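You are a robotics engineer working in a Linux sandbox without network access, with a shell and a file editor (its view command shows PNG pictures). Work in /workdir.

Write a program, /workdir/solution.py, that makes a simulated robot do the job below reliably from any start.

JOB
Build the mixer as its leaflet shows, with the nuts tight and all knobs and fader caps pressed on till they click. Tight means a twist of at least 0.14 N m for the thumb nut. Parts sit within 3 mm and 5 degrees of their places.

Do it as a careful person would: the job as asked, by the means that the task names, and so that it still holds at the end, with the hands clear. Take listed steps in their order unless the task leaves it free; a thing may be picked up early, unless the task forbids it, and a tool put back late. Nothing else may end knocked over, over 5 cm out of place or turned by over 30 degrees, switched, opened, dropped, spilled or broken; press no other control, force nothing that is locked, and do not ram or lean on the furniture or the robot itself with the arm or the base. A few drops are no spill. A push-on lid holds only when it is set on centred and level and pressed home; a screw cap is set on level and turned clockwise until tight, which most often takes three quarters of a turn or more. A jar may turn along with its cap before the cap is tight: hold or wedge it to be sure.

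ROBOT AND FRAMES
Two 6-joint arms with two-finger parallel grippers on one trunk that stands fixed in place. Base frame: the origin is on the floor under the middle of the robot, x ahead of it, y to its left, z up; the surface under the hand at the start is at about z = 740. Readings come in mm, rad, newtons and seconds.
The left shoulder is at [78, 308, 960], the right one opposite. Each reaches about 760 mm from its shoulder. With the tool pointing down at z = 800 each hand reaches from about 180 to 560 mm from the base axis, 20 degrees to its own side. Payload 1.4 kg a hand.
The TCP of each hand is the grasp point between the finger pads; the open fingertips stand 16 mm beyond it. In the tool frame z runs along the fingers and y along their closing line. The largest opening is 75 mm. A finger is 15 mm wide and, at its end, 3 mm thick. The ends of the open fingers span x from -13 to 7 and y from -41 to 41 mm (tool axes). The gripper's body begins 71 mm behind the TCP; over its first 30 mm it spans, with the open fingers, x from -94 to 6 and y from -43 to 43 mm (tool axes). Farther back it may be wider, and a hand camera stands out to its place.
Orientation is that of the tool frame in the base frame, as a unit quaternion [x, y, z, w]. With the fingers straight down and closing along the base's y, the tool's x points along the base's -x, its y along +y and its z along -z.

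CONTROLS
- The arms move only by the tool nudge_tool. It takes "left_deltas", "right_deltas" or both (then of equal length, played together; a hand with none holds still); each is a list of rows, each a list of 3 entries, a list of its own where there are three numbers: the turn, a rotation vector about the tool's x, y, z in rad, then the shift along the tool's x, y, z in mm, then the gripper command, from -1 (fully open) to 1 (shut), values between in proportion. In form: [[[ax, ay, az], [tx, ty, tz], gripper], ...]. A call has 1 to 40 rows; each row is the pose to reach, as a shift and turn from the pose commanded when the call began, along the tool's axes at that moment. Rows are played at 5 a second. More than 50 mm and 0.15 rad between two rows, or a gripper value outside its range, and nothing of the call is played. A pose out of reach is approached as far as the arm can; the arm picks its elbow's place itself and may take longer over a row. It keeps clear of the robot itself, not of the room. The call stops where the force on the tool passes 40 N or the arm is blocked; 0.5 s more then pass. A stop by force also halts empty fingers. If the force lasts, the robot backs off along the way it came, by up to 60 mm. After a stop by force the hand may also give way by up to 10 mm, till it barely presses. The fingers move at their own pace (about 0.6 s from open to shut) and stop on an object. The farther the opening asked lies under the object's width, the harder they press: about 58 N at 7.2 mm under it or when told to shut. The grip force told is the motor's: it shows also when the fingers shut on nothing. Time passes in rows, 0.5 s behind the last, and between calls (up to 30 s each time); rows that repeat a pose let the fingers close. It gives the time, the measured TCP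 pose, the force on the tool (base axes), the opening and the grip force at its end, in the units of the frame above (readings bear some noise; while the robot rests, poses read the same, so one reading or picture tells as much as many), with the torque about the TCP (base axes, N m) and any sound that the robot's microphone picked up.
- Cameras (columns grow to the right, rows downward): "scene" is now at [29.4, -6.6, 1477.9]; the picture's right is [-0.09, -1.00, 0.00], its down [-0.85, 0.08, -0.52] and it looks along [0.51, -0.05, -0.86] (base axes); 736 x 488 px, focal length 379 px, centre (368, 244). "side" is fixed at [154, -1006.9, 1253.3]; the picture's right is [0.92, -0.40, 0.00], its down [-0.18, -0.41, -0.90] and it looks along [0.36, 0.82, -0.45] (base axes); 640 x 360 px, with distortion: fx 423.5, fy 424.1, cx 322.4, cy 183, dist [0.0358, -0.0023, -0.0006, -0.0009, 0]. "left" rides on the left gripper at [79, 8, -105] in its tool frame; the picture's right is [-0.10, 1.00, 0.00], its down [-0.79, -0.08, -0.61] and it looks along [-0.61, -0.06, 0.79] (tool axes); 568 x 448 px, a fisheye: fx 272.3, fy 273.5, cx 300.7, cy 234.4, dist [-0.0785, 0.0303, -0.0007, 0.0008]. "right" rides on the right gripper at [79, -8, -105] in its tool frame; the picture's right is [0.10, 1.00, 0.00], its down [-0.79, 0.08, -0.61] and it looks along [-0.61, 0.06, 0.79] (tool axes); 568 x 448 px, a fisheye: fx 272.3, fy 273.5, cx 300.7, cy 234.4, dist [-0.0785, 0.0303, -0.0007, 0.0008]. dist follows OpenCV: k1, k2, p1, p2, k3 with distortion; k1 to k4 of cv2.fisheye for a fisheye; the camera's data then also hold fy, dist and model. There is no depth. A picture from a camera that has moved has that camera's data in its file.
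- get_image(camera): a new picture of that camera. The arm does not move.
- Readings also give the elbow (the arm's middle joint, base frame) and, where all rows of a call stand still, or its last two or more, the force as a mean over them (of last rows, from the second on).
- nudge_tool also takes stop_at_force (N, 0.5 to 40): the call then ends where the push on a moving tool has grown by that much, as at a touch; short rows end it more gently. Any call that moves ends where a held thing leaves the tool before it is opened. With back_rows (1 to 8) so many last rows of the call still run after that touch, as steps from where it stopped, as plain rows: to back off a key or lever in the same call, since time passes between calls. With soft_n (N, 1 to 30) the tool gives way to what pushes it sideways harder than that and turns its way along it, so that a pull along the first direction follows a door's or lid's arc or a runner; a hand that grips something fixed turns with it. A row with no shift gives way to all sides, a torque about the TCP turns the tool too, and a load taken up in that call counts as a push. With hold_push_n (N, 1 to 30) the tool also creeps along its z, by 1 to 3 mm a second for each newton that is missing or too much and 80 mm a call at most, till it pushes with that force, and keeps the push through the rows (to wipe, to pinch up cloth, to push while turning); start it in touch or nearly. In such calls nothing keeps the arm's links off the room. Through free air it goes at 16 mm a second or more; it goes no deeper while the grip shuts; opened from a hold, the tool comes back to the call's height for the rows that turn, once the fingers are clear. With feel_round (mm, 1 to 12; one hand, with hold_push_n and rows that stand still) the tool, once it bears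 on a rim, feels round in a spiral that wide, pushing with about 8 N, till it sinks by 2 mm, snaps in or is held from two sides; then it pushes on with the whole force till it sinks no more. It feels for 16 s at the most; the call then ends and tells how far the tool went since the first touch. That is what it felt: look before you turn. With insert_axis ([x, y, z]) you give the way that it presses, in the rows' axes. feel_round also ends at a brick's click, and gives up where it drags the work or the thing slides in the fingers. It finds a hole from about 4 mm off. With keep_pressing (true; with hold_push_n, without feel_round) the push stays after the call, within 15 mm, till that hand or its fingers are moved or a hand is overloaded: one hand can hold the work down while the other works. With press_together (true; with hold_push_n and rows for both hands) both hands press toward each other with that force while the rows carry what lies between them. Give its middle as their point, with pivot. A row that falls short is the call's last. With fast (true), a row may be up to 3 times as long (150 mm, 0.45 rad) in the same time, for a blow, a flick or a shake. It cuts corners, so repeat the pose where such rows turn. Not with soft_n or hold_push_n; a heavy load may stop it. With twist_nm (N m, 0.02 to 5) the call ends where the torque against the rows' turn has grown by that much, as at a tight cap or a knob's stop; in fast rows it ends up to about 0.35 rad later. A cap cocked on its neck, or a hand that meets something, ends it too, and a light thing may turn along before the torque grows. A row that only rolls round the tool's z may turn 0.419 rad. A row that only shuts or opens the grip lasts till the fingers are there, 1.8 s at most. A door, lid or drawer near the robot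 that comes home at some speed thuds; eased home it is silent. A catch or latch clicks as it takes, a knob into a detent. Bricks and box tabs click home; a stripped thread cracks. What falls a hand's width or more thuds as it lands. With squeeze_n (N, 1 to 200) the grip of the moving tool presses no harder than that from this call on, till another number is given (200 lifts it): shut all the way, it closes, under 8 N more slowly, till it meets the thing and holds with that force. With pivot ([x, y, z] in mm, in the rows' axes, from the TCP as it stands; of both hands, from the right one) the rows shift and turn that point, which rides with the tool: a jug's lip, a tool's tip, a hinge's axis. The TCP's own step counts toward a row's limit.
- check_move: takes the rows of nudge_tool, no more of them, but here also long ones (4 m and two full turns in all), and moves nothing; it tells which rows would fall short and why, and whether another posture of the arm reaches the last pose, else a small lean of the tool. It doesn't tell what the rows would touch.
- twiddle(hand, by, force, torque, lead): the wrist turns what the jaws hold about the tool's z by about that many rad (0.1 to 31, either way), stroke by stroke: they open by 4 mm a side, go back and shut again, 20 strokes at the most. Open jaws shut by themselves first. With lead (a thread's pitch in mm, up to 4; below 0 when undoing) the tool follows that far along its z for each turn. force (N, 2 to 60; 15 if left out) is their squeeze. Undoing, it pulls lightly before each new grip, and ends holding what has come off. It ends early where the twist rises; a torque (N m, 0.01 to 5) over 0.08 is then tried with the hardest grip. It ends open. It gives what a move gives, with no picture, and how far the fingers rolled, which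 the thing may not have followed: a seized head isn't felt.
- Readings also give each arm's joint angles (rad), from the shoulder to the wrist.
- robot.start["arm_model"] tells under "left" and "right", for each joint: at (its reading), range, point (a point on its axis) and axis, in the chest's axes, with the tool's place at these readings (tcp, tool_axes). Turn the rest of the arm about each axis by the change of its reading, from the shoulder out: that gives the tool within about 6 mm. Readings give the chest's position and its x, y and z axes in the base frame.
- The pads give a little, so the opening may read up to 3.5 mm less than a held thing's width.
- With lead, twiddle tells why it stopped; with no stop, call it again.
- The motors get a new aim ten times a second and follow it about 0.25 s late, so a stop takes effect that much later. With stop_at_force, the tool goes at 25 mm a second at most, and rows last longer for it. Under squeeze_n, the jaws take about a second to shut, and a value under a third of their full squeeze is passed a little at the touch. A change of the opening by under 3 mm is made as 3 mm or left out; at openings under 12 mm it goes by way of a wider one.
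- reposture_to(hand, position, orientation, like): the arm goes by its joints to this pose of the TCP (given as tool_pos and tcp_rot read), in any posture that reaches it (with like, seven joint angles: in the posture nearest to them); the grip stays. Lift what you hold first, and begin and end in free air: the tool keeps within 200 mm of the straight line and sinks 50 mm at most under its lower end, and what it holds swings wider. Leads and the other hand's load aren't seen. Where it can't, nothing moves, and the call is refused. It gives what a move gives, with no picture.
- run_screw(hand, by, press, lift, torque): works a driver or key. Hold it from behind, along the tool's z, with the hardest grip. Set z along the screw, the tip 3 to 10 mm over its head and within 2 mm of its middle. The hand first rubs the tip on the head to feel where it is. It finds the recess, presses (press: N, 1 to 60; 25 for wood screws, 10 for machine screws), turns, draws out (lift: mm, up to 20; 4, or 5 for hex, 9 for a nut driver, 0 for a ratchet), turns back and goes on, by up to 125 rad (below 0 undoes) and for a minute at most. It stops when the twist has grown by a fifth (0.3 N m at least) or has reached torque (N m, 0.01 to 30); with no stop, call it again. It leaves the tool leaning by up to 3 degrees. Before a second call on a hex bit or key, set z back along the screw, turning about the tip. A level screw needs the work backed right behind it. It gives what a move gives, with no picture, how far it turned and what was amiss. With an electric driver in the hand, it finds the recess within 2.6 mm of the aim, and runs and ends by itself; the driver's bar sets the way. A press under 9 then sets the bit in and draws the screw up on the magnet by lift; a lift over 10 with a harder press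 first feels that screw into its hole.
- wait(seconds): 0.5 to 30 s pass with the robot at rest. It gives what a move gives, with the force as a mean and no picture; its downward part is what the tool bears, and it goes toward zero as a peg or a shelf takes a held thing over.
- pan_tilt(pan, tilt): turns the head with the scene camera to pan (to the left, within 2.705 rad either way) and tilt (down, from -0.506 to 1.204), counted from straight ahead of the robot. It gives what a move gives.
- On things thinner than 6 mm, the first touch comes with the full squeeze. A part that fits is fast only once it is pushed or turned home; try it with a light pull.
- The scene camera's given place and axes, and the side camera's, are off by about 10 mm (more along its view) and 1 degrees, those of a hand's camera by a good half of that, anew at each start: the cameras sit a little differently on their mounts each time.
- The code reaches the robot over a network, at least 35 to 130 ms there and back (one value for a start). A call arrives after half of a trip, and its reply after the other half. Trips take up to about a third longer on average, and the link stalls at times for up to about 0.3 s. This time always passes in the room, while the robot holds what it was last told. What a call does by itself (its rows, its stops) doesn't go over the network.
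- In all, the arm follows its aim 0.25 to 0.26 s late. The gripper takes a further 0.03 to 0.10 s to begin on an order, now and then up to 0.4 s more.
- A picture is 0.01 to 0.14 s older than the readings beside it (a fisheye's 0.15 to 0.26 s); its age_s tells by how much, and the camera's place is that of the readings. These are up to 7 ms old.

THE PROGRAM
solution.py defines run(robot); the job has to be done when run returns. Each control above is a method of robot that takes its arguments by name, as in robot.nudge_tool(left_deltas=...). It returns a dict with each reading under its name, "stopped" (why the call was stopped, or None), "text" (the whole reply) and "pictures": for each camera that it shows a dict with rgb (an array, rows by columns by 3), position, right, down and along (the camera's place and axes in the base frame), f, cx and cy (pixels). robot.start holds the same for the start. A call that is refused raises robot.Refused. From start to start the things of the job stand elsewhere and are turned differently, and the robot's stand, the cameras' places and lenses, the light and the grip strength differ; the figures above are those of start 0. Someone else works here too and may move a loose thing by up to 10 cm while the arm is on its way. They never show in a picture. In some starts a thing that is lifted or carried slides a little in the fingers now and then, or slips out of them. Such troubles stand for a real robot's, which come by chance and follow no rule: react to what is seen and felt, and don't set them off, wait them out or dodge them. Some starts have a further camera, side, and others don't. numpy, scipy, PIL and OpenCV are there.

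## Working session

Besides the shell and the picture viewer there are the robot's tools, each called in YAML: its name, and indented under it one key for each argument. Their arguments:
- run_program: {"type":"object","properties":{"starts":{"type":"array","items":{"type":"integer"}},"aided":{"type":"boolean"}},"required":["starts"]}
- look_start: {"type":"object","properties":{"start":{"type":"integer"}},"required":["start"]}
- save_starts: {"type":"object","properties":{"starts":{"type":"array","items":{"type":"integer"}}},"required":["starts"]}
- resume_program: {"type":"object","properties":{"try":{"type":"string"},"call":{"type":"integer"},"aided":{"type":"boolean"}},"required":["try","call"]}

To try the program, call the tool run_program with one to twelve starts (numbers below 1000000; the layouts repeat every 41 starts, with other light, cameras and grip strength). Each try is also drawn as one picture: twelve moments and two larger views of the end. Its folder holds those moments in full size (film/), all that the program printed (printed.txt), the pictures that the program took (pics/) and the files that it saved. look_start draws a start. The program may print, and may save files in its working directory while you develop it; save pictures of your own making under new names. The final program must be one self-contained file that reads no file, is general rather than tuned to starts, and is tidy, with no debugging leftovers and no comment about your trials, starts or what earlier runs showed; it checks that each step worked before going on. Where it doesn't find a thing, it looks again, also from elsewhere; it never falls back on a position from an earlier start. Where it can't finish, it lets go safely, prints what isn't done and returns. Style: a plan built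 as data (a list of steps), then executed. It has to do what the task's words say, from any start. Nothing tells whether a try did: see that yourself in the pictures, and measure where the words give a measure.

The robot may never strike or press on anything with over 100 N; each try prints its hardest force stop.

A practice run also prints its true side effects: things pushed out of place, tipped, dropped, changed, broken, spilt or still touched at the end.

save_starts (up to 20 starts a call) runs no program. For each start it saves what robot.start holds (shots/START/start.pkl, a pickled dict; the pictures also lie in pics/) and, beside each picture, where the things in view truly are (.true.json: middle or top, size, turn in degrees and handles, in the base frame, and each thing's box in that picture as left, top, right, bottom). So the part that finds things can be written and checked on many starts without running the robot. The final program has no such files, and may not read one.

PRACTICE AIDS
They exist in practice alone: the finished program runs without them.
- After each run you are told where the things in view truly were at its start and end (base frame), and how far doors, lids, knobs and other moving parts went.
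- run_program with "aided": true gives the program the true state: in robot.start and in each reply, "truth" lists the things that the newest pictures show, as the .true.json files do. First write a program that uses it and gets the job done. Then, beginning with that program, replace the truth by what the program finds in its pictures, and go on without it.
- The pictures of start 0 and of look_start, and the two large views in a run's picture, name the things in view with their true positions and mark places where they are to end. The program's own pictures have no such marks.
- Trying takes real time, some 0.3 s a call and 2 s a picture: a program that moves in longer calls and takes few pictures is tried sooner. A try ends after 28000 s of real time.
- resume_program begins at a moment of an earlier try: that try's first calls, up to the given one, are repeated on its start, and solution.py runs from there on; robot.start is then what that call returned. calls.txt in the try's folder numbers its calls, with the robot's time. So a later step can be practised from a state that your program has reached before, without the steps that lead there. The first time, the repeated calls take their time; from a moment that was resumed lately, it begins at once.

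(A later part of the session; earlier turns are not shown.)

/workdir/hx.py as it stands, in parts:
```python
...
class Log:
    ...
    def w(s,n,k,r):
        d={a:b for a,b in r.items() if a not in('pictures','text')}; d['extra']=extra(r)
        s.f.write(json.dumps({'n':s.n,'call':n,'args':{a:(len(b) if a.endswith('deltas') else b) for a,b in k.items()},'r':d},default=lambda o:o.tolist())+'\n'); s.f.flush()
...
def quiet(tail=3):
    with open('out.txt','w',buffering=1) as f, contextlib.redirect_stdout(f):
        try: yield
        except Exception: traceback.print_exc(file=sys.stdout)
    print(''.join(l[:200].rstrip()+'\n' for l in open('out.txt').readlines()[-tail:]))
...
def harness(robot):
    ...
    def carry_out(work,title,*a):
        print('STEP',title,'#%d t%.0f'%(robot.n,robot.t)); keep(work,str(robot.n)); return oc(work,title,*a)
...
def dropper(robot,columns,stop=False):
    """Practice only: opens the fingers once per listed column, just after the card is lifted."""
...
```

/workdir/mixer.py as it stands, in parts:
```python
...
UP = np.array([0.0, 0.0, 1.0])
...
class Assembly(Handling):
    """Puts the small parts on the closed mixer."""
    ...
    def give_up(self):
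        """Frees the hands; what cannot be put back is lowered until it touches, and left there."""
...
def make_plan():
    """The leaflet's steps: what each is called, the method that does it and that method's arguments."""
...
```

View /workdir/v/a.png

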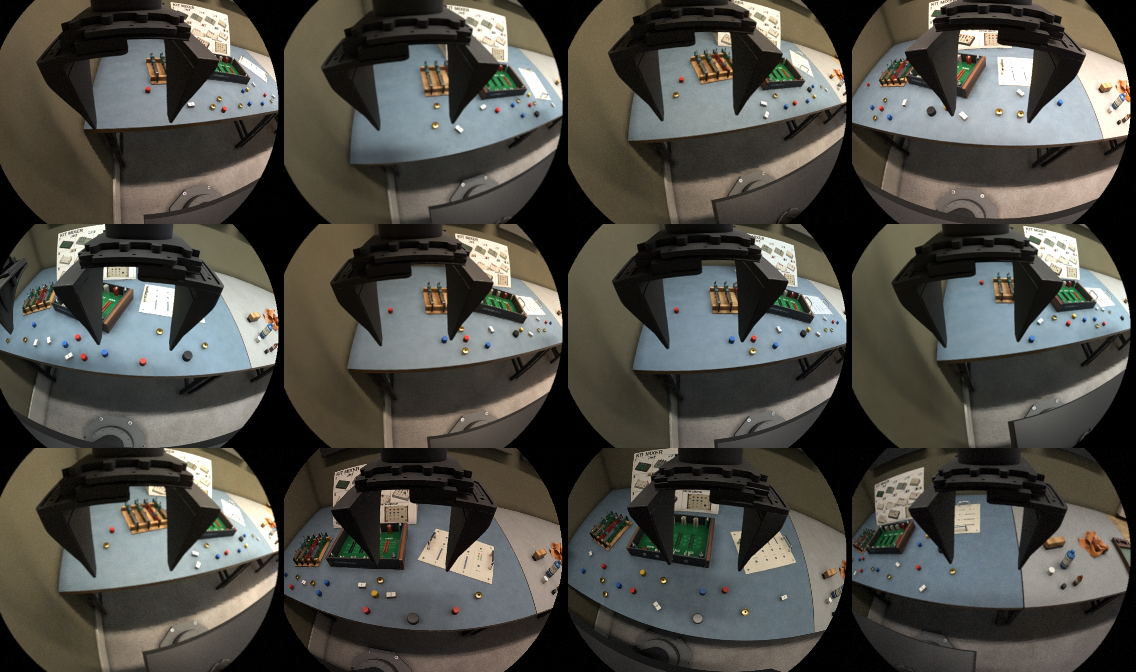

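```bash
cd /workdir && cat > solution.py <<'E'
import sys; sys.path.insert(0,'/workdir')
from hx import *
def run(robot):
  with quiet(1):
    robot=harness(robot); dropper(robot,[0,1,2,3]); w=Assembly(robot)
    for step in make_plan()[:5]:
        if not M.carry_out(w,*step): w.give_up(); print('GAVE UP',step[0]); break
    else: print('cards done')
E
cat src/h_work.py
```

```text
# ---------------------------------------------------------------- handling the large things

class Handling:
    """Takes, carries and sets down things, always by what the hand's camera shows just before."""

    def __init__(self, robot):
        self.rig = Rig(robot)
        self.bench = Bench(self.rig)
        self.planner = Planner(self.bench)
        for arm in self.rig.arms:
            arm.find_fingers(Picture(robot.start["pictures"][arm.name]))

    def park(self, arm):
        goal = outlook(arm, *PARKING)
        if norm(gap_between(arm.pose, goal)[3:]) > 40:
            arm.travel(goal)

    def carry(self, arm, goal):
        arm.follow(self.planner.low_way(arm, goal), step=20)

    def hover(self, arm, thing, place, height, within=1.0, width=None):
        """Brings a hand, or what it holds, over a place on a large thing; gives the thing's pose as seen from there."""
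        def over(T, height):
            return backed(T @ place @ (inv(arm.load.pose) if arm.load else np.eye(4)), height)

        if arm.load and arm.load.kind in PART_MODELS:
            self.carry(arm, arm.within_reach(over(self.bench.place(thing), height + 10)))
        else:
            arm.travel(arm.raised(over(self.bench.place(thing), 0)), width)
        for _ in range(6):
            view = View(arm)
            seen = self.bench.sight(view, thing)
            if arm.load:
                self.refit(view, thing, seen, arm.load.pose)
            goal = over(seen, height)
            miss = gap_between(arm.pose, goal)
            if norm(miss[3:]) < within + 1 and norm(miss[:3]) < 1.5 * DEG:
                return seen
            if ease(goal, arm.side) < -0.15:
                raise Trouble(f"the {thing} is out of reach")
            if norm(miss[3:5]) > 12:
                arm.travel(goal)
            arm.settle(goal, within, 1 * DEG, 3, known=norm(miss[3:5]) > 12)
        raise Trouble(f"the hand does not come to rest over the {thing}")

    def refit(self, view, thing, seen, guess):
        """Measures how a card or part sits in the fingers. A part's height is taken from the guess."""
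        arm, load = view.arm, view.arm.load
        spread = (0.05, 0.01, 0.01, 1, 4, 4) if load.kind == "card" else (0.01, 0.01, 0.02, 3, 3, 0.2)
        behind = [view.fingers, (self.bench.model(thing) + GROUND, inv(view.camera) @ seen)]
        fits = []
        for y, z in itertools.product((0, -6, 6), (0, -7, -14, 7)) if load.kind == "card" else [(0, 0)]:
            fits.append(Fit(view.picture, load.solids, arm.tool_in_camera @ guess @ shift(0, y, z), spread, behind,
                            reaches=(8, 5, 3, 2, 2), spacing=2.0))
            if fits[-1].quality > 0.54:
                break
        fit = max(fits, key=lambda fit: fit.quality)
        load.pose = inv(arm.tool_in_camera) @ fit.pose if fit.quality > 0.42 else guess

    def close_on(self, arm, load):
        arm.grip(0)
        if not load.least < arm.opening < load.most:
            raise Trouble(f"the fingers missed the {load.kind}")
        arm.load = load

    def let_go(self, arm, width, height=CRUISE):
        arm.relax()
        arm.load = None
        arm.grip(width)
        arm.rise(height)

    def look_for(self, arm, part, goal, width):
        """Brings a loose part's pose up to date from over a hand's goal, or else from beside it."""
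        bench, before = self.bench, part.pose
        out = part.place - ARM_BASE[:2] * [1, arm.side]
        plain = on_table(*part.place, np.arctan2(out[1], out[0])) @ hand_pose((-40, 0, before[2, 3] - TABLE), 0, 30 * DEG)
        for look in (shift(z=45) @ goal, shift(-20, 50, 85) @ goal, shift(-20, -50, 85) @ goal, shift(z=95) @ plain):
            arm.travel(arm.within_reach(look), width)
            view = View(arm)
            if before[2, 3] > TABLE + 30:
                on_case = inv(bench.place("case")) @ part.pose
                part.pose = levelled(bench.sight(view, "case") @ on_case)
            else:
                bench.notice(view)
            found = view.find_part(part.kind, part.pose)
            if found is not None:
                yaw = wrap(yaw_of(found) - yaw_of(before), np.pi) if part.kind == "cap" else 0.0
                part.pose = pose(about_z(yaw_of(before) + yaw), found[:3, 3])
                return
        raise Trouble(f"the {part.kind} part is not where it was")

    def pick(self, part, transfer):
        """Takes a loose part off the table or the faceplate."""
        arm = transfer.arm
        self.park(self.rig.other(arm))
        self.look_for(arm, part, part.pose @ transfer.take, transfer.width + 12)
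        over = arm.within_reach(shift(z=17) @ part.pose @ transfer.take)
        arm.move(arm.raised(over, arm.pose[2, 3] - TABLE), over)
        arm.settle(over, 1.5, 1.5 * DEG, 3, known=True)
        arm.lower(part.pose @ transfer.take)
        self.close_on(arm, Load(part.kind, PART_MODELS[part.kind], transfer.leave, transfer.width - 4.5, transfer.width + 3))
        self.bench.parts.remove(part)

    def set_down(self, arm, spot):
        """Stands the part in a hand on the table or the faceplate, if the spot is still free."""
        goal, kind = spot @ inv(arm.load.pose), arm.load.kind
        over = arm.within_reach(shift(z=34) @ goal)
        self.carry(arm, over)
        arm.settle(over, 2, 1 * DEG, 3, known=True)
        if any(norm(part.pose[:3, 3] - spot[:3, 3]) < 28 for part in self.bench.notice(View(arm))):
            raise Trouble(f"the spot for the {kind} part is taken")
        arm.lower(shift(z=5) @ goal)
        arm.move(shift(z=-3) @ goal, step=3)
        self.let_go(arm, arm.opening + 14)
        self.bench.parts.append(Part(kind, spot))

    def draw_in(self, part):
        """Slides a part that no hand can take closer to the robot."""
        arm, poses = self.planner.rake(part)
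        self.park(self.rig.other(arm))
        before = part.place
        self.look_for(arm, part, poses[0], 0)
        poses = [arm.within_reach(shift(*part.place - before) @ T) for T in poses]
        arm.travel(arm.within_reach(shift(z=25) @ poses[0]))
        arm.settle(shift(z=10) @ poses[0], 2, 1 * DEG, 4)
        arm.move(*shift(z=-6) @ poses, step=5, rest=2)
        self.let_go(arm, 0)
        self.park(arm)
        self.bench.survey()

    def clear(self, path, half, berth):
        """Moves the loose parts away that a large thing's path would come nearer to than berth."""
        for _ in range(24):
            options = []
            for part in self.planner.in_the_way(path, half, berth):
                spots = self.planner.spots(part, lambda places: outside(path, half, places).min(0) > berth + 14)
                transfers = ((self.planner.transfer(part, spot, 8), spot) for spot in spots[:120:3])
                options += itertools.islice(((t, spot, part) for t, spot in transfers if np.isfinite(t.cost)), 1)
                if options:
                    break
            if not options:
                return
            transfer, spot, part = options[0]
            self.pick(part, transfer)
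            self.set_down(transfer.arm, spot)

    def place_case(self):
        """Draws the case within easy reach of both hands, its faders' side towards the robot."""
        for _ in range(8):
            path = self.planner.case_way()
            if path is None:
                return
            self.clear(path, CASE_HALF, CASE_BERTH)
            self.drag_case(path)
        raise Trouble("the case does not get to its place")

    def drag_case(self, path):
        tracks, arms = self.planner.case_grips(path), self.rig.arms
        self.rig.move({arm: [arm.raised(arm.pose), arm.raised(tracks[arm][0])] for arm in arms}, 22)
        for arm in arms:
            hold = inv(path[0]) @ tracks[arm][0]
            goal = self.hover(arm, "case", hold, 14, 1.5) @ hold
            if norm(gap_between(goal, tracks[arm][0])[3:]) > 20:
                raise Trouble("the case has been moved")
            arm.lower(goal)
            tracks[arm] = shift(*gap_between(tracks[arm][0], goal)[3:] + 5 * UP) @ tracks[arm]
        self.rig.play({arm: [arm.aim] * 3 for arm in arms}, 0, squeeze_n=200)
        if not all(1.5 < arm.opening < 12 for arm in arms):
            raise Trouble("the fingers missed the case")
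        stopped = self.rig.drag(tracks)
        self.rig.move({arm: [shift(z=tracks[arm][0, 2, 3] - 5 - arm.pose[2, 3]) @ arm.pose] for arm in arms}, step=5)
        self.rig.play({arm: [arm.aim] * 3 for arm in arms}, 22)
        reached = norm(tracks[arms[0]][:, :3, 3] - arms[0].pose[:3, 3], axis=1).argmin()
        self.rig.move({arm: [arm.within_reach(shift(z=22) @ arm.pose), arm.raised(arm.pose)] for arm in arms}, step=20)
        self.rig.calibration.put("case", path[reached])
        for arm in arms:
            self.bench.sight(View(arm), "case")
        if stopped:
            raise Trouble("the case stuck on its way")

    def fit_card(self, column):
        """Moves a card from the rack, or from wherever it has fallen, into its slot in the case."""
        bench, seat = self.bench, shift(COLUMNS[column], 0, CASE_FLOOR)
        if column in bench.carded:
            return self.check_card(self.rig.left, column)
        self.place_case()
        end = bench.place("case") @ seat
        arm = self.draw_card(column == 3, end) if bench.stray is None else self.recover_card(end)
        self.slide_in(arm, seat)
        bench.carded.add(column)
        self.check_card(arm, column)

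    def draw_card(self, main, end):
        """Takes the next card out of the rack; gives the arm that holds it."""
        bench = self.bench
        slot = MAIN_SLOT if main else min(bench.racked - {MAIN_SLOT})
        start = shift(RACK_SLOTS[slot], 0, RACK_FLOOR)
        arm, hold = self.planner.card_grip(main, bench.place("rack") @ start, end)
        self.park(self.rig.other(arm))
        goal = self.hover(arm, "rack", start @ hold, 44, width=26) @ start @ hold
        arm.lower(goal)
        self.close_on(arm, Load("card", card_model(main), hold, *CARD_WIDTHS[main]))
        bench.racked.remove(slot)
        self.lift_card(arm, goal)
        return arm

    def lift_card(self, arm, goal):
        arm.move(shift(z=30) @ goal, arm.within_reach(shift(z=65) @ goal), step=12)

    def recover_card(self, end):
        """Takes up a stray card, in several moves if need be, until an arm holds it by its faces; gives that arm."""
        bench, main = self.bench, self.bench.main_is_out
        for _ in range(5):
            arm, hold, rest = self.planner.stray_leg(end)
            height, opening, widths = (44, 22, CARD_WIDTHS[main]) if rest is None else (25, PIN_OPENING, (1, 10.5))
            self.park(self.rig.other(arm))
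            goal = self.hover(arm, "card", hold, height, width=opening) @ hold
            arm.lower(goal)
            self.close_on(arm, Load("card", card_model(main), hold, *widths))
            bench.stray = None
            self.lift_card(arm, goal)
            if rest is None:
                return arm
            self.rest_card(arm, rest)
        raise Trouble("the card cannot be stood up")

    def rest_card(self, arm, rest):
        """Stands or lays the card in a hand on the table."""
        load = arm.load
        arm.follow(arm.way_to(shift(z=25) @ rest @ inv(load.pose), 170))
        for _ in range(2):
            arm.settle(shift(z=25) @ rest @ inv(load.pose), 2, 0.7 * DEG, 4)
            view = View(arm)
            fit = locate(view.picture, stray_model(self.bench.main_is_out), view.held[0][1], (0.05, 0.05, 0.05, 3, 3, 3),
                         [view.fingers, (GROUND, inv(view.camera) @ on_table(0, 0))], 15)
            if fit.quality > FAIR_FIT["card"]:
                load.pose = inv(arm.tool_in_camera) @ fit.pose
        goal = rest @ inv(load.pose)
        arm.lower(shift(z=6) @ goal)
        arm.move(shift(z=-3) @ goal, step=3)
        self.let_go(arm, arm.opening + 12)
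        self.bench.stray = rest

    def slide_in(self, arm, seat):
        """Lowers the card in a hand into a slot of the case, presses it home and lets go."""
        for _ in range(4):
            goal = self.hover(arm, "case", seat, 42, 0.8) @ seat @ inv(arm.load.pose)
            arm.move(goal, step=5)
            if gap_between(goal, arm.pose)[5] < 8:
                arm.move(shift(z=-10) @ goal, step=3, rest=2)
                if gap_between(goal, arm.pose)[5] < 2.5:
                    return self.let_go(arm, 26)
            arm.relax()
            arm.move(arm.within_reach(shift(z=62) @ goal), step=12)
        raise Trouble("the card does not go into its slot")

    def look_at_case(self, arm, anew=False):
        """A view of the case from over it, and the case's pose in that camera's frame."""
        case = self.bench.place("case")
        if anew or outside(case, CASE_HALF, arm.pose[:2, 3])[0] > 25:
            self.park(self.rig.other(arm))
            arm.travel(arm.within_reach(case @ hand_pose((-20 * arm.side, -20, 150), (90 - 30 * arm.side) * DEG, 8 * DEG)))
        view = View(arm)
        return view, inv(view.camera) @ self.bench.sight(view, "case")

    def check_card(self, arm, column):
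        view, case = self.look_at_case(arm)
        seat = case @ shift(COLUMNS[column], 0, CASE_FLOOR)
        others = case_model() + [s for k in self.bench.carded - {column} for s in card_model(k == 3, COLUMNS[k], CASE_FLOOR)]
        fit = Fit(view.picture, card_model(column == 3), seat, (0.02, 0.03, 0.02, 3, 3, 3),
                  [view.fingers, (others, case)], reaches=(6, 4, 2.5, 2), spacing=2.5)
        if fit.quality < 0.45 or norm(untwist(inv(seat) @ fit.pose)[3:]) > 4:
            self.bench.carded.remove(column)
            raise Trouble("the card does not sit in its slot")

    def fit_plate(self):
        """Brings the faceplate within reach, in several moves if need be, and lays it on the case."""
        bench, arm = self.bench, None
        for _ in range(7):
            if bench.closed:
                return self.check_plate(self.rig.left if arm is None else self.rig.other(arm))
            self.place_case()
            arm = self.rig.left if bench.place("plate")[1, 3] > bench.place("case")[1, 3] else self.rig.right
            hold, path, height = self.planner.plate_leg(arm)
            if height == OVER_CASE:
                self.lay_plate(arm, hold, path)
            else:
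                self.clear(path[-1:] if height else path, PLATE_HALF, PLATE_BERTH)
                self.park(self.rig.other(arm))
                self.take_plate(arm, hold, path[0], height)
                self.carry_plate(arm, path, height)
                self.leave_plate(arm, path[-1])
        raise Trouble("the faceplate does not get onto the case")

    def take_plate(self, arm, hold, expected, height):
        seen = self.hover(arm, "plate", hold, 36, 1.5, 28)
        if norm(gap_between(seen, expected)[3:5]) > 20:
            raise Trouble("the faceplate has been moved")
        arm.lower(seen @ hold)
        self.close_on(arm, Load("plate", plate_model(), hold, 3, 14))
        if height:
            arm.move(arm.within_reach(shift(z=OVER_PARTS) @ seen @ hold), step=10)
            view = View(arm)
            fit = locate(view.picture, plate_model(), view.held[0][1], (0.1, 0.1, 0.1, 10, 10, 10), [view.fingers], 25)
            held = inv(arm.tool_in_camera) @ fit.pose
            if fit.quality < 0.6 or (arm.pose @ held)[2, 3] < TABLE + 15:
                raise Trouble("the faceplate does not hang in the fingers")
            arm.load.pose = held

    def carry_plate(self, arm, path, height):
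        goals = [arm.within_reach(shift(z=height) @ T @ inv(arm.load.pose)) for T in path]
        if height:
            arm.settle(goals[0], 5, 1 * DEG, 3)
        if arm.move(*goals, step=20, rest=3)["stopped"] if height else self.rig.drag({arm: goals}):
            raise Trouble("the faceplate met something")

    def leave_plate(self, arm, place):
        arm.move(shift(z=-3) @ place @ inv(arm.load.pose), step=6, rest=2)
        self.rig.calibration.put("plate", arm.pose @ arm.load.pose)
        self.let_go(arm, 28)
        self.bench.sight(View(arm), "plate")

    def lay_plate(self, arm, hold, path):
        """One hand lays the faceplate over the shafts and studs while the other one's camera watches."""
        bench, watcher = self.bench, self.rig.other(arm)
        self.park(arm)
        post = bench.place("case") @ hand_pose((-120 * watcher.side, -40, 178), 90 * DEG, 20 * DEG)
        watcher.travel(watcher.within_reach(post), FULL_OPENING)
        self.take_plate(arm, hold, path[0], OVER_CASE)
        case = bench.sight(View(watcher), "case")
        if norm(gap_between(case, path[-1])[3:5]) > 20:
            raise Trouble("the case has been moved")
        self.carry_plate(arm, path, OVER_CASE)

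        def watch():
            view = View(watcher)
            fit = locate(view.picture, plate_model(), inv(view.camera) @ arm.pose @ arm.load.pose, LOOSE, [view.fingers], 25)
            if fit.quality < 0.55:
                raise Trouble("the faceplate is not to be seen over the case")
            arm.load.pose = inv(arm.pose) @ view.camera @ fit.pose
            return inv(case) @ view.camera @ fit.pose

        def goal(height):
            return case @ shift(z=height) @ inv(arm.load.pose)

        corners = np.array([(x, y, 0) for x, y in STUDS])
        watch()
        for _ in range(3):
            for _ in range(5):
                arm.settle(goal(SHAFT_TOP + 5), 0.6, 0.3 * DEG, 4)
                off = apply(watch(), corners) - corners - (SHAFT_TOP + 5) * UP
                if norm(off[:, :2], axis=1).max() < 1.1 and abs(off[:, 2]).max() < 3:
                    break
            for height in (STUD_TOP + 3, PLATE_FOOT + 4, PLATE_FOOT - 5):
                arm.move(goal(height), step=3, rest=2)
                if apply(watch(), corners)[:, 2].max() > max(height + 7, PLATE_FOOT + 3):
                    break
            else:
                self.let_go(arm, 28)
                bench.closed = True
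                return
            arm.move(goal(SHAFT_TOP + 10), step=5)
            watch()
        raise Trouble("the faceplate does not go over the shafts")

    def check_plate(self, arm):
        view, case = self.look_at_case(arm)
        seat = case @ shift(z=PLATE_FOOT)
        fit = Fit(view.picture, plate_model(), seat, LOOSE, [view.fingers])
        if fit.quality < 0.6 or norm(untwist(inv(seat) @ fit.pose)[3:]) > 3:
            raise Trouble("the faceplate does not lie flat on the case")
```

run_program:
  starts: [47,48,49,50,51,52]
  aided: true

```text
start 47: the program ran to its end; ended at 888 s after 566 calls; force stops 0; side effects: none; picture: runs/047_start47/film.png
truly, at the start (base frame, mm): mixer case middle [561.0, 29.0, 770.0], turned -90.0 degrees; channel card middle [597.0, 356.0, 776.0], turned -92.0 degrees; channel card middle [594.0, 224.0, 776.0], turned -92.0 degrees; channel card middle [596.0, 312.0, 776.0], turned -92.0 degrees; main card middle [595.0, 268.0, 776.0], turned -92.0 degrees; faceplate middle [548.0, -319.0, 758.0], turned -11.0 degrees; thumb nut middle [466.0, 350.0, 746.0], turned -167.0 degrees; thumb nut middle [393.0, 371.0, 746.0], turned -32.0 degrees; thumb nut middle [439.0, -37.0, 746.0], turned -102.0 degrees; thumb nut middle [409.0, -160.0, 746.0], turned 125.0 degrees; red knob middle [411.0, 121.0, 749.0], turned 149.0 degrees; red knob middle [455.0, 257.0, 749.0], turned -24.0 degrees; red knob middle [404.0, -106.0, 749.0], turned 9.0 degrees; blue knob middle [422.0, 18.0, 749.0], turned -91.0 degrees; blue knob middle [571.0, -138.0, 749.0], turned 46.0 degrees; blue knob middle [363.0, -11.0, 749.0], turned -147.0 degrees
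truly, at the end (base frame, mm): mixer case middle [417.0, -4.0, 770.0], turned -91.0 degrees; channel card middle [418.0, 65.0, 778.0], turned -91.0 degrees; channel card middle [416.0, -27.0, 778.0], turned -91.0 degrees; channel card middle [417.0, 19.0, 778.0], turned -91.0 degrees; main card middle [416.0, -72.0, 778.0], turned -91.0 degrees; faceplate middle [548.0, -319.0, 758.0], turned -11.0 degrees; thumb nut middle [466.0, 350.0, 746.0], turned -167.0 degrees; thumb nut middle [393.0, 371.0, 746.0], turned -32.0 degrees; thumb nut middle [377.0, -191.0, 746.0], turned -133.0 degrees; thumb nut middle [318.0, -311.0, 746.0], turned 74.0 degrees; red knob middle [308.0, 189.0, 749.0], turned 150.0 degrees; red knob middle [455.0, 257.0, 749.0], turned -24.0 degrees; red knob middle [313.0, -190.0, 749.0], turned 9.0 degrees; blue knob middle [309.0, 246.0, 749.0], turned -28.0 degrees; blue knob middle [330.0, -400.0, 749.0], turned -30.0 degrees; blue knob middle [308.0, 333.0, 749.0], turned -106.0 degrees
cards done

start 48: the program ran to its end; ended at 584 s after 384 calls; force stops 0; side effects: none; picture: runs/047_start48/film.png
truly, at the start (base frame, mm): mixer case middle [596.0, 14.0, 770.0], turned -89.0 degrees; channel card middle [579.0, 363.0, 776.0], turned -92.0 degrees; channel card middle [574.0, 231.0, 776.0], turned -92.0 degrees; channel card middle [578.0, 319.0, 776.0], turned -92.0 degrees; main card middle [576.0, 275.0, 776.0], turned -92.0 degrees; faceplate middle [744.0, -406.0, 758.0], turned -95.0 degrees; thumb nut middle [454.0, 222.0, 746.0], turned -88.0 degrees; thumb nut middle [401.0, 208.0, 746.0], turned 56.0 degrees; thumb nut middle [452.0, -88.0, 746.0], turned 82.0 degrees; thumb nut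 middle [475.0, -354.0, 746.0], turned 153.0 degrees; red knob middle [382.0, 113.0, 749.0], turned -2.0 degrees; red knob middle [380.0, 261.0, 749.0], turned 33.0 degrees; red knob middle [402.0, -167.0, 749.0], turned -149.0 degrees; blue knob middle [697.0, 328.0, 749.0], turned -92.0 degrees; blue knob middle [500.0, -158.0, 749.0], turned -164.0 degrees; blue knob middle [429.0, 103.0, 749.0], turned 170.0 degrees
truly, at the end (base frame, mm): mixer case middle [440.0, 7.0, 770.0], turned -87.0 degrees; channel card middle [436.0, 76.0, 778.0], turned -87.0 degrees; channel card middle [441.0, -16.0, 778.0], turned -87.0 degrees; channel card middle [439.0, 30.0, 778.0], turned -87.0 degrees; main card middle [443.0, -62.0, 778.0], turned -87.0 degrees; faceplate middle [744.0, -406.0, 758.0], turned -95.0 degrees; thumb nut middle [454.0, 222.0, 746.0], turned -88.0 degrees; thumb nut middle [401.0, 208.0, 746.0], turned 56.0 degrees; thumb nut middle [377.0, -227.0, 746.0], turned 83.0 degrees; thumb nut middle [475.0, -354.0, 746.0], turned 153.0 degrees; red knob middle [374.0, 385.0, 749.0], turned 44.0 degrees; red knob middle [380.0, 261.0, 749.0], turned 33.0 degrees; red knob middle [402.0, -167.0, 749.0], turned -149.0 degrees; blue knob middle [697.0, 328.0, 749.0], turned -92.0 degrees; blue knob middle [375.0, -285.0, 749.0], turned -165.0 degrees; blue knob middle [373.0, 327.0, 749.0], turned -160.0 degrees
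cards done

start 49: the program ran to its end; ended at 454 s after 268 calls; force stops 0; side effects: none; picture: runs/047_start49/film.png
truly, at the start (base frame, mm): mixer case middle [592.0, 95.0, 770.0], turned -96.0 degrees; channel card middle [548.0, 423.0, 776.0], turned -92.0 degrees; channel card middle [543.0, 292.0, 776.0], turned -92.0 degrees; channel card middle [547.0, 379.0, 776.0], turned -92.0 degrees; main card middle [545.0, 335.0, 776.0], turned -92.0 degrees; faceplate middle [625.0, -300.0, 758.0], turned -171.0 degrees; thumb nut middle [329.0, 186.0, 746.0], turned -136.0 degrees; thumb nut middle [430.0, 249.0, 746.0], turned -151.0 degrees; thumb nut middle [363.0, -207.0, 746.0], turned 138.0 degrees; thumb nut middle [414.0, -304.0, 746.0], turned -113.0 degrees; red knob middle [397.0, 386.0, 749.0], turned 121.0 degrees; red knob middle [406.0, 334.0, 749.0], turned -97.0 degrees; red knob middle [398.0, -108.0, 749.0], turned 54.0 degrees; blue knob middle [528.0, 484.0, 749.0], turned 55.0 degrees; blue knob middle [458.0, -90.0, 749.0], turned -149.0 degrees; blue knob middle [362.0, 325.0, 749.0], turned 37.0 degrees
truly, at the end (base frame, mm): mixer case middle [407.0, -6.0, 770.0], turned -89.0 degrees; channel card middle [398.0, 520.0, 746.0], turned -73.0 degrees; channel card middle [543.0, 291.0, 776.0], turned -92.0 degrees; channel card middle [547.0, 379.0, 776.0], turned -92.0 degrees; main card middle [545.0, 335.0, 776.0], turned -92.0 degrees; faceplate middle [625.0, -300.0, 758.0], turned -171.0 degrees; thumb nut middle [329.0, 186.0, 746.0], turned -136.0 degrees; thumb nut middle [430.0, 249.0, 746.0], turned -151.0 degrees; thumb nut middle [363.0, -207.0, 746.0], turned 138.0 degrees;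 thumb nut middle [414.0, -304.0, 746.0], turned -113.0 degrees; red knob middle [397.0, 386.0, 749.0], turned 121.0 degrees; red knob middle [406.0, 334.0, 749.0], turned -97.0 degrees; red knob middle [316.0, -242.0, 749.0], turned 41.0 degrees; blue knob middle [530.0, 496.0, 749.0], turned 53.0 degrees; blue knob middle [314.0, -300.0, 749.0], turned -179.0 degrees; blue knob middle [362.0, 325.0, 749.0], turned 37.0 degrees
GAVE UP card of channel 1

start 50: the program ran to its end; ended at 544 s after 330 calls; force stops 0; side effects: none; picture: runs/047_start50/film.png
truly, at the start (base frame, mm): mixer case middle [557.0, 115.0, 770.0], turned -84.0 degrees; channel card middle [491.0, 445.0, 776.0], turned -82.0 degrees; channel card middle [509.0, 314.0, 776.0], turned -82.0 degrees; channel card middle [497.0, 401.0, 776.0], turned -82.0 degrees; main card middle [503.0, 357.0, 776.0], turned -82.0 degrees; faceplate middle [679.0, -276.0, 758.0], turned 22.0 degrees; thumb nut middle [345.0, 452.0, 746.0], turned 29.0 degrees; thumb nut middle [413.0, 159.0, 746.0], turned -102.0 degrees; thumb nut middle [421.0, 119.0, 746.0], turned -56.0 degrees; thumb nut middle [470.0, -146.0, 746.0], turned -62.0 degrees; red knob middle [375.0, 353.0, 749.0], turned -33.0 degrees; red knob middle [357.0, 79.0, 749.0], turned -118.0 degrees; red knob middle [351.0, -290.0, 749.0], turned -15.0 degrees; blue knob middle [399.0, 510.0, 749.0], turned 29.0 degrees; blue knob middle [487.0, -250.0, 749.0], turned -30.0 degrees; blue knob middle [338.0, 237.0, 749.0], turned -21.0 degrees
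truly, at the end (base frame, mm): mixer case middle [406.0, 8.0, 770.0], turned -86.0 degrees; channel card middle [425.0, 627.0, 754.0], turned 155.0 degrees; channel card middle [509.0, 314.0, 776.0], turned -82.0 degrees; channel card middle [507.0, 605.0, 746.0], turned 42.0 degrees; main card middle [503.0, 357.0, 776.0], turned -82.0 degrees; faceplate middle [679.0, -276.0, 758.0], turned 22.0 degrees; thumb nut middle [345.0, 452.0, 746.0], turned 29.0 degrees; thumb nut middle [353.0, 398.0, 746.0], turned -11.0 degrees; thumb nut middle [326.0, 518.0, 746.0], turned 66.0 degrees; thumb nut middle [397.0, -246.0, 746.0], turned -62.0 degrees; red knob middle [375.0, 353.0, 749.0], turned -33.0 degrees; red knob middle [383.0, 265.0, 749.0], turned -88.0 degrees; red knob middle [351.0, -290.0, 749.0], turned -15.0 degrees; blue knob middle [399.0, 510.0, 749.0], turned 29.0 degrees; blue knob middle [487.0, -250.0, 749.0], turned -30.0 degrees; blue knob middle [338.0, 237.0, 749.0], turned -21.0 degrees
GAVE UP card of channel 1

start 51: the program ran to its end; ended at 759 s after 502 calls; force stops 0; side effects: none; picture: runs/047_start51/film.png
truly, at the start (base frame, mm): mixer case middle [622.0, 4.0, 770.0], turned 76.0 degrees; channel card middle [627.0, 383.0, 776.0], turned -75.0 degrees; channel card middle [661.0, 255.0, 776.0], turned -75.0 degrees; channel card middle [639.0, 340.0, 776.0], turned -75.0 degrees; main card middle [650.0, 298.0, 776.0], turned -75.0 degrees; faceplate middle [673.0, -339.0, 758.0], turned -117.0 degrees; thumb nut middle [406.0, 168.0, 746.0], turned -79.0 degrees; thumb nut middle [463.0, 183.0, 746.0], turned -93.0 degrees; thumb nut middle [499.0, -210.0, 746.0], turned 146.0 degrees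; thumb nut middle [501.0, -269.0, 746.0], turned -100.0 degrees; red knob middle [375.0, 292.0, 749.0], turned -67.0 degrees; red knob middle [508.0, 349.0, 749.0], turned -15.0 degrees; red knob middle [508.0, -319.0, 749.0], turned 105.0 degrees; blue knob middle [507.0, 429.0, 749.0], turned 22.0 degrees; blue knob middle [492.0, -382.0, 749.0], turned -76.0 degrees; blue knob middle [523.0, 476.0, 749.0], turned -145.0 degrees
truly, at the end (base frame, mm): mixer case middle [427.0, 2.0, 770.0], turned -89.0 degrees; channel card middle [425.0, 71.0, 778.0], turned -89.0 degrees; channel card middle [458.0, 418.0, 752.0], turned -36.0 degrees; channel card middle [426.0, 25.0, 778.0], turned -89.0 degrees; main card middle [650.0, 299.0, 776.0], turned -75.0 degrees; faceplate middle [673.0, -339.0, 758.0], turned -117.0 degrees; thumb nut middle [428.0, 235.0, 746.0], turned -82.0 degrees; thumb nut middle [463.0, 183.0, 746.0], turned -93.0 degrees; thumb nut middle [424.0, -315.0, 746.0], turned 130.0 degrees; thumb nut middle [501.0, -269.0, 746.0], turned -100.0 degrees; red knob middle [375.0, 292.0, 749.0], turned -67.0 degrees; red knob middle [508.0, 349.0, 749.0], turned -15.0 degrees; red knob middle [508.0, -319.0, 749.0], turned 105.0 degrees; blue knob middle [512.0, 425.0, 749.0], turned 24.0 degrees; blue knob middle [492.0, -382.0, 749.0], turned -76.0 degrees; blue knob middle [523.0, 476.0, 749.0], turned -145.0 degrees
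GAVE UP card of channel 3

start 52: the program ran to its end; ended at 781 s after 506 calls; force stops 0; side effects: none; picture: runs/047_start52/film.png
truly, at the start (base frame, mm): mixer case middle [612.0, -64.0, 770.0], turned -99.0 degrees; channel card middle [595.0, 289.0, 776.0], turned -95.0 degrees; channel card middle [583.0, 158.0, 776.0], turned -95.0 degrees; channel card middle [591.0, 245.0, 776.0], turned -95.0 degrees; main card middle [587.0, 202.0, 776.0], turned -95.0 degrees; faceplate middle [608.0, -406.0, 758.0], turned -79.0 degrees; thumb nut middle [603.0, 357.0, 746.0], turned -35.0 degrees; thumb nut middle [435.0, 105.0, 746.0], turned 180.0 degrees; thumb nut middle [419.0, -72.0, 746.0], turned -149.0 degrees; thumb nut middle [434.0, -215.0, 746.0], turned 172.0 degrees; red knob middle [457.0, 161.0, 749.0], turned -130.0 degrees; red knob middle [458.0, 307.0, 749.0], turned 53.0 degrees; red knob middle [448.0, 11.0, 749.0], turned -45.0 degrees; blue knob middle [405.0, 38.0, 749.0], turned -161.0 degrees; blue knob middle [394.0, -142.0, 749.0], turned 35.0 degrees; blue knob middle [384.0, 313.0, 749.0], turned 137.0 degrees
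truly, at the end (base frame, mm): mixer case middle [435.0, -24.0, 770.0], turned -92.0 degrees; channel card middle [438.0, 45.0, 778.0], turned -92.0 degrees; channel card middle [435.0, -47.0, 778.0], turned -92.0 degrees; channel card middle [436.0, -1.0, 778.0], turned -92.0 degrees; main card middle [433.0, -93.0, 778.0], turned -92.0 degrees; faceplate middle [608.0, -406.0, 758.0], turned -79.0 degrees; thumb nut middle [605.0, 359.0, 746.0], turned -30.0 degrees; thumb nut middle [373.0, 234.0, 746.0], turned -173.0 degrees; thumb nut middle [374.0, -336.0, 746.0], turned -179.0 degrees; thumb nut middle [434.0, -215.0, 746.0], turned 172.0 degrees; red knob middle [457.0, 161.0, 749.0], turned -130.0 degrees; red knob middle [458.0, 307.0, 749.0], turned 53.0 degrees; red knob middle [373.0, 174.0, 749.0], turned -75.0 degrees; blue knob middle [418.0, 204.0, 749.0], turned -131.0 degrees; blue knob middle [373.0, -395.0, 749.0], turned -5.0 degrees; blue knob middle [384.0, 313.0, 749.0], turned 137.0 degrees
cards done
```

```bash
cd /workdir && for s in 47 48 49 50 51 52; do echo "== $s"; grep -E "^(LEG|DROPPED|STEP|card of|main card|case in|GAVE|Traceback)" runs/047_start$s/out.txt | cut -c1-190; done
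```

```text
== 47
STEP case in front of the robot #0 t0
case in front of the robot: the fingers missed the nut
STEP card of channel 1 #240 t388
DROPPED 0 #255
card of channel 1: the card was dropped on purpose
LEG #281 [587.8 392.4 760. ] ypr[-115.     9.   -86.4] left y14 dir [-0.97  0.    0.26] tilt21 -> [460. 540. 746.] ypr[120.   0. -90.]
LEG #306 [460. 540. 746.] ypr[120.   0. -90.] left y14 dir [-0.79  0.   -0.62] tilt38 -> [460. 500. 770.] ypr[-140.    0.    0.]
LEG #332 [460. 500. 770.] ypr[-140.    0.    0.] left y-18 dir [ 0.    0.28 -0.96] tilt16 -> False
STEP card of channel 2 #354 t563
DROPPED 1 #365
card of channel 2: the card was dropped on purpose
LEG #391 [602.7 317.7 783.1] ypr[-91.6  -7.9   2.4] left y-18 dir [ 0.    0.41 -0.91] tilt16 -> False
STEP card of channel 3 #416 t656
DROPPED 2 #426
card of channel 3: the card was dropped on purpose
LEG #452 [598.5 227.2 788.5] ypr[-90.5  -8.8   1.5] left y-18 dir [ 0.    0.41 -0.91] tilt15 -> False
STEP main card #483 t758
DROPPED 3 #493
main card: the card was dropped on purpose
LEG #519 [587.5 233.7 765.2] ypr[-99.5   1.5  88.6] left y52 dir [ 0.6   0.51 -0.62] tilt53 -> [540. 500. 770.] ypr[-80.   0.   0.]
LEG #546 [540. 500. 770.] ypr[-80.   0.   0.] left y-1 dir [ 0.    0.28 -0.96] tilt16 -> False
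== 48
STEP case in front of the robot #0 t0
STEP card of channel 1 #126 t192
DROPPED 0 #137
card of channel 1: the card was dropped on purpose
LEG #163 [573.1 361.2 774. ] ypr[-93.3   0.6   1.1] left y-18 dir [ 0.    0.28 -0.96] tilt17 -> False
STEP card of channel 2 #185 t284
DROPPED 1 #196
card of channel 2: the card was dropped on purpose
LEG #222 [563.3 316.3 784.8] ypr[-92.9   8.5   0.9] left y-18 dir [ 0.    0.28 -0.96] tilt25 -> False
STEP card of channel 3 #244 t372
DROPPED 2 #258
card of channel 3: the card was dropped on purpose
LEG #284 [570.3 245.5 788.1] ypr[-92.8   0.1 -47. ] left y-38 dir [-0.74  0.   -0.67] tilt1 -> [500. 460. 770.] ypr[-80.   0.   0.]
LEG #303 [500. 460. 770.] ypr[-80.   0.   0.] left y-18 dir [ 0.    0.28 -0.96] tilt16 -> False
STEP main card #328 t498
DROPPED 3 #339
main card: the card was dropped on purpose
LEG #365 [550.8 268.7 785.2] ypr[-93.1   8.3   0. ] left y-1 dir [ 0.    0.34 -0.94] tilt28 -> False
== 49
STEP case in front of the robot #0 t0
STEP card of channel 1 #125 t198
DROPPED 0 #138
card of channel 1: the card was dropped on purpose
LEG #164 [533.5 496.8 747.4] ypr[-91.5   0.6 -87.9] left y52 dir [-0.98  0.17 -0.  ] tilt11 -> [380. 620. 746.] ypr[ -0.   0. -90.]
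card of channel 1: the card is not where it was
LEG #189 [530.  496.8 752.2] ypr[-90.   -1.1 -85.1] left y14 dir [-0.95  0.17  0.26] tilt22 -> [380. 540. 746.] ypr[-60.   0. -90.]
LEG #218 [380. 540. 746.] ypr[-60.   0. -90.] left y14 dir [-0.79  0.   -0.62] tilt38 -> [500. 540. 770.] ypr[-80.   0.   0.]
card of channel 1: the left arm was stopped on its way
LEG #242 [375.8 537.  749.4] ypr[-59.5   0.5 -81.3] left y14 dir [-0.72  0.   -0.69] tilt35 -> [460. 580. 770.] ypr[-120.    0.    0.]
card of channel 1: the left arm was stopped on its way
LEG #266 [375.3 536.1 752.3] ypr[-59.8  -0.4 -81.9] left y14 dir [-0.72  0.   -0.69] tilt36 -> [460. 620. 770.] ypr[-80.   0.   0.]
card of channel 1: the left arm was stopped on its way
GAVE UP card of channel 1
== 50
STEP case in front of the robot #0 t0
STEP card of channel 1 #155 t259
DROPPED 0 #166
card of channel 1: the card was dropped on purpose
LEG #192 [493.4 424.3 787.7] ypr[-82.   -0.1  44.6] left y14 dir [ 0.72  0.   -0.69] tilt1 -> [380. 580. 770.] ypr[-20.   0.   0.]
card of channel 1: the left arm was stopped on its way
LEG #237 [493.1 543.7 748.3] ypr[ 78.    1.8 -89.6] left y14 dir [-0.87  0.   -0.5 ] tilt30 -> [420. 620. 746.] ypr[ 80.   0. -90.]
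LEG #258 [420. 620. 746.] ypr[ 80.   0. -90.] left y14 dir [-0.74  0.   -0.67] tilt42 -> [460. 540. 770.] ypr[-80.   0.   0.]
card of channel 1: the card is not where it was
LEG #290 [421.2 627.3 756.3] ypr[ 80.1  -7.  -88.2] left y14 dir [-0.74  0.   -0.67] tilt41 -> [460. 540. 770.] ypr[-80.   0.   0.]
card of channel 1: the card is not where it was
LEG #320 [421.8 626.8 755.2] ypr[ 80.   -7.  -88.3] left y14 dir [-0.74  0.   -0.67] tilt41 -> [460. 540. 770.] ypr[-80.   0.   0.]
card of channel 1: the card is not where it was
GAVE UP card of channel 1
== 51
STEP case in front of the robot #0 t0
STEP card of channel 1 #187 t286
DROPPED 0 #203
card of channel 1: the card was dropped on purpose
LEG #229 [631.9 376.1 774.7] ypr[-76.2   0.9   0.1] left y-18 dir [ 0.    0.41 -0.91] tilt25 -> False
STEP card of channel 2 #248 t384
DROPPED 1 #263
card of channel 2: the card was dropped on purpose
LEG #289 [629.9 368.1 771.8] ypr[-77.5  -1.9 -89.6] left y-38 dir [-0.73  0.13 -0.67] tilt42 -> [460. 540. 770.] ypr[-60.   0.   0.]
LEG #308 [460. 540. 770.] ypr[-60.   0.   0.] left y-18 dir [ 0.    0.28 -0.96] tilt16 -> False
STEP card of channel 3 #335 t519
DROPPED 2 #354
card of channel 3: the card was dropped on purpose
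LEG #380 [673.2 196.5 748.1] ypr[-76.1   0.2  89.3] left y-38 dir [0.91 0.33 0.26] tilt25 -> [460. 420. 746.] ypr[-60.   0.  90.]
card of channel 3: the left hand met something
LEG #439 [459.2 299.  746.3] ypr[39.   0.2 89. ] left y14 dir [ 0.97  0.   -0.26] tilt14 -> [460. 420. 746.] ypr[120.  -0.  90.]
LEG #461 [460. 420. 746.] ypr[120.  -0.  90.] left y14 dir [ 0.79  0.   -0.62] tilt38 -> [500. 500. 770.] ypr[20.  0.  0.]
card of channel 3: the hand does not come to rest over the card
card of channel 3: the left arm was stopped on its way
card of channel 3: the left arm was stopped on its way
GAVE UP card of channel 3
== 52
STEP case in front of the robot #0 t0
STEP card of channel 1 #141 t224
DROPPED 0 #152
card of channel 1: the card was dropped on purpose
LEG #178 [593.7 344.1 749.2] ypr[-94.8  -0.  -88.6] left y-38 dir [-1.  0. -0.] tilt1 -> [420. 420. 746.] ypr[-20.   0. -90.]
LEG #202 [420. 420. 746.] ypr[-20.   0. -90.] left y14 dir [-0.74  0.   -0.67] tilt42 -> [460. 420. 770.] ypr[-80.   0.   0.]
LEG #223 [460. 420. 770.] ypr[-80.   0.   0.] left y-18 dir [ 0.    0.28 -0.96] tilt16 -> False
STEP card of channel 2 #245 t374
DROPPED 1 #255
card of channel 2: the card was dropped on purpose
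LEG #281 [585.3 276.8 769.6] ypr[-94.1  -0.5 -89. ] left y-38 dir [-0.73  0.13 -0.67] tilt42 -> [460. 420. 770.] ypr[-80.   0.   0.]
LEG #299 [460. 420. 770.] ypr[-80.   0.   0.] left y-18 dir [ 0.    0.28 -0.96] tilt16 -> False
card of channel 2: the card is not where it was
LEG #324 [448.4 459.6 751.2] ypr[-76.8  -0.1 -87.6] left y-38 dir [-0.97  0.    0.26] tilt17 -> [500. 420. 746.] ypr[100.   0. -90.]
LEG #342 [500. 420. 746.] ypr[100.   0. -90.] left y14 dir [-0.74  0.   -0.67] tilt42 -> [500. 420. 770.] ypr[-80.   0.   0.]
LEG #361 [500. 420. 770.] ypr[-80.   0.   0.] left y-18 dir [ 0.    0.28 -0.96] tilt16 -> False
STEP card of channel 3 #387 t603
DROPPED 2 #397
card of channel 3: the card was dropped on purpose
LEG #423 [575.7 157.6 777.9] ypr[-96.1  -0.2   1.2] left y-18 dir [ 0.    0.28 -0.96] tilt16 -> False
STEP main card #443 t689
DROPPED 3 #458
main card: the card was dropped on purpose
LEG #484 [581.3 200.8 779.2] ypr[-96.1  -0.4   0.4] left y-1 dir [ 0.    0.41 -0.91] tilt24 -> False
```

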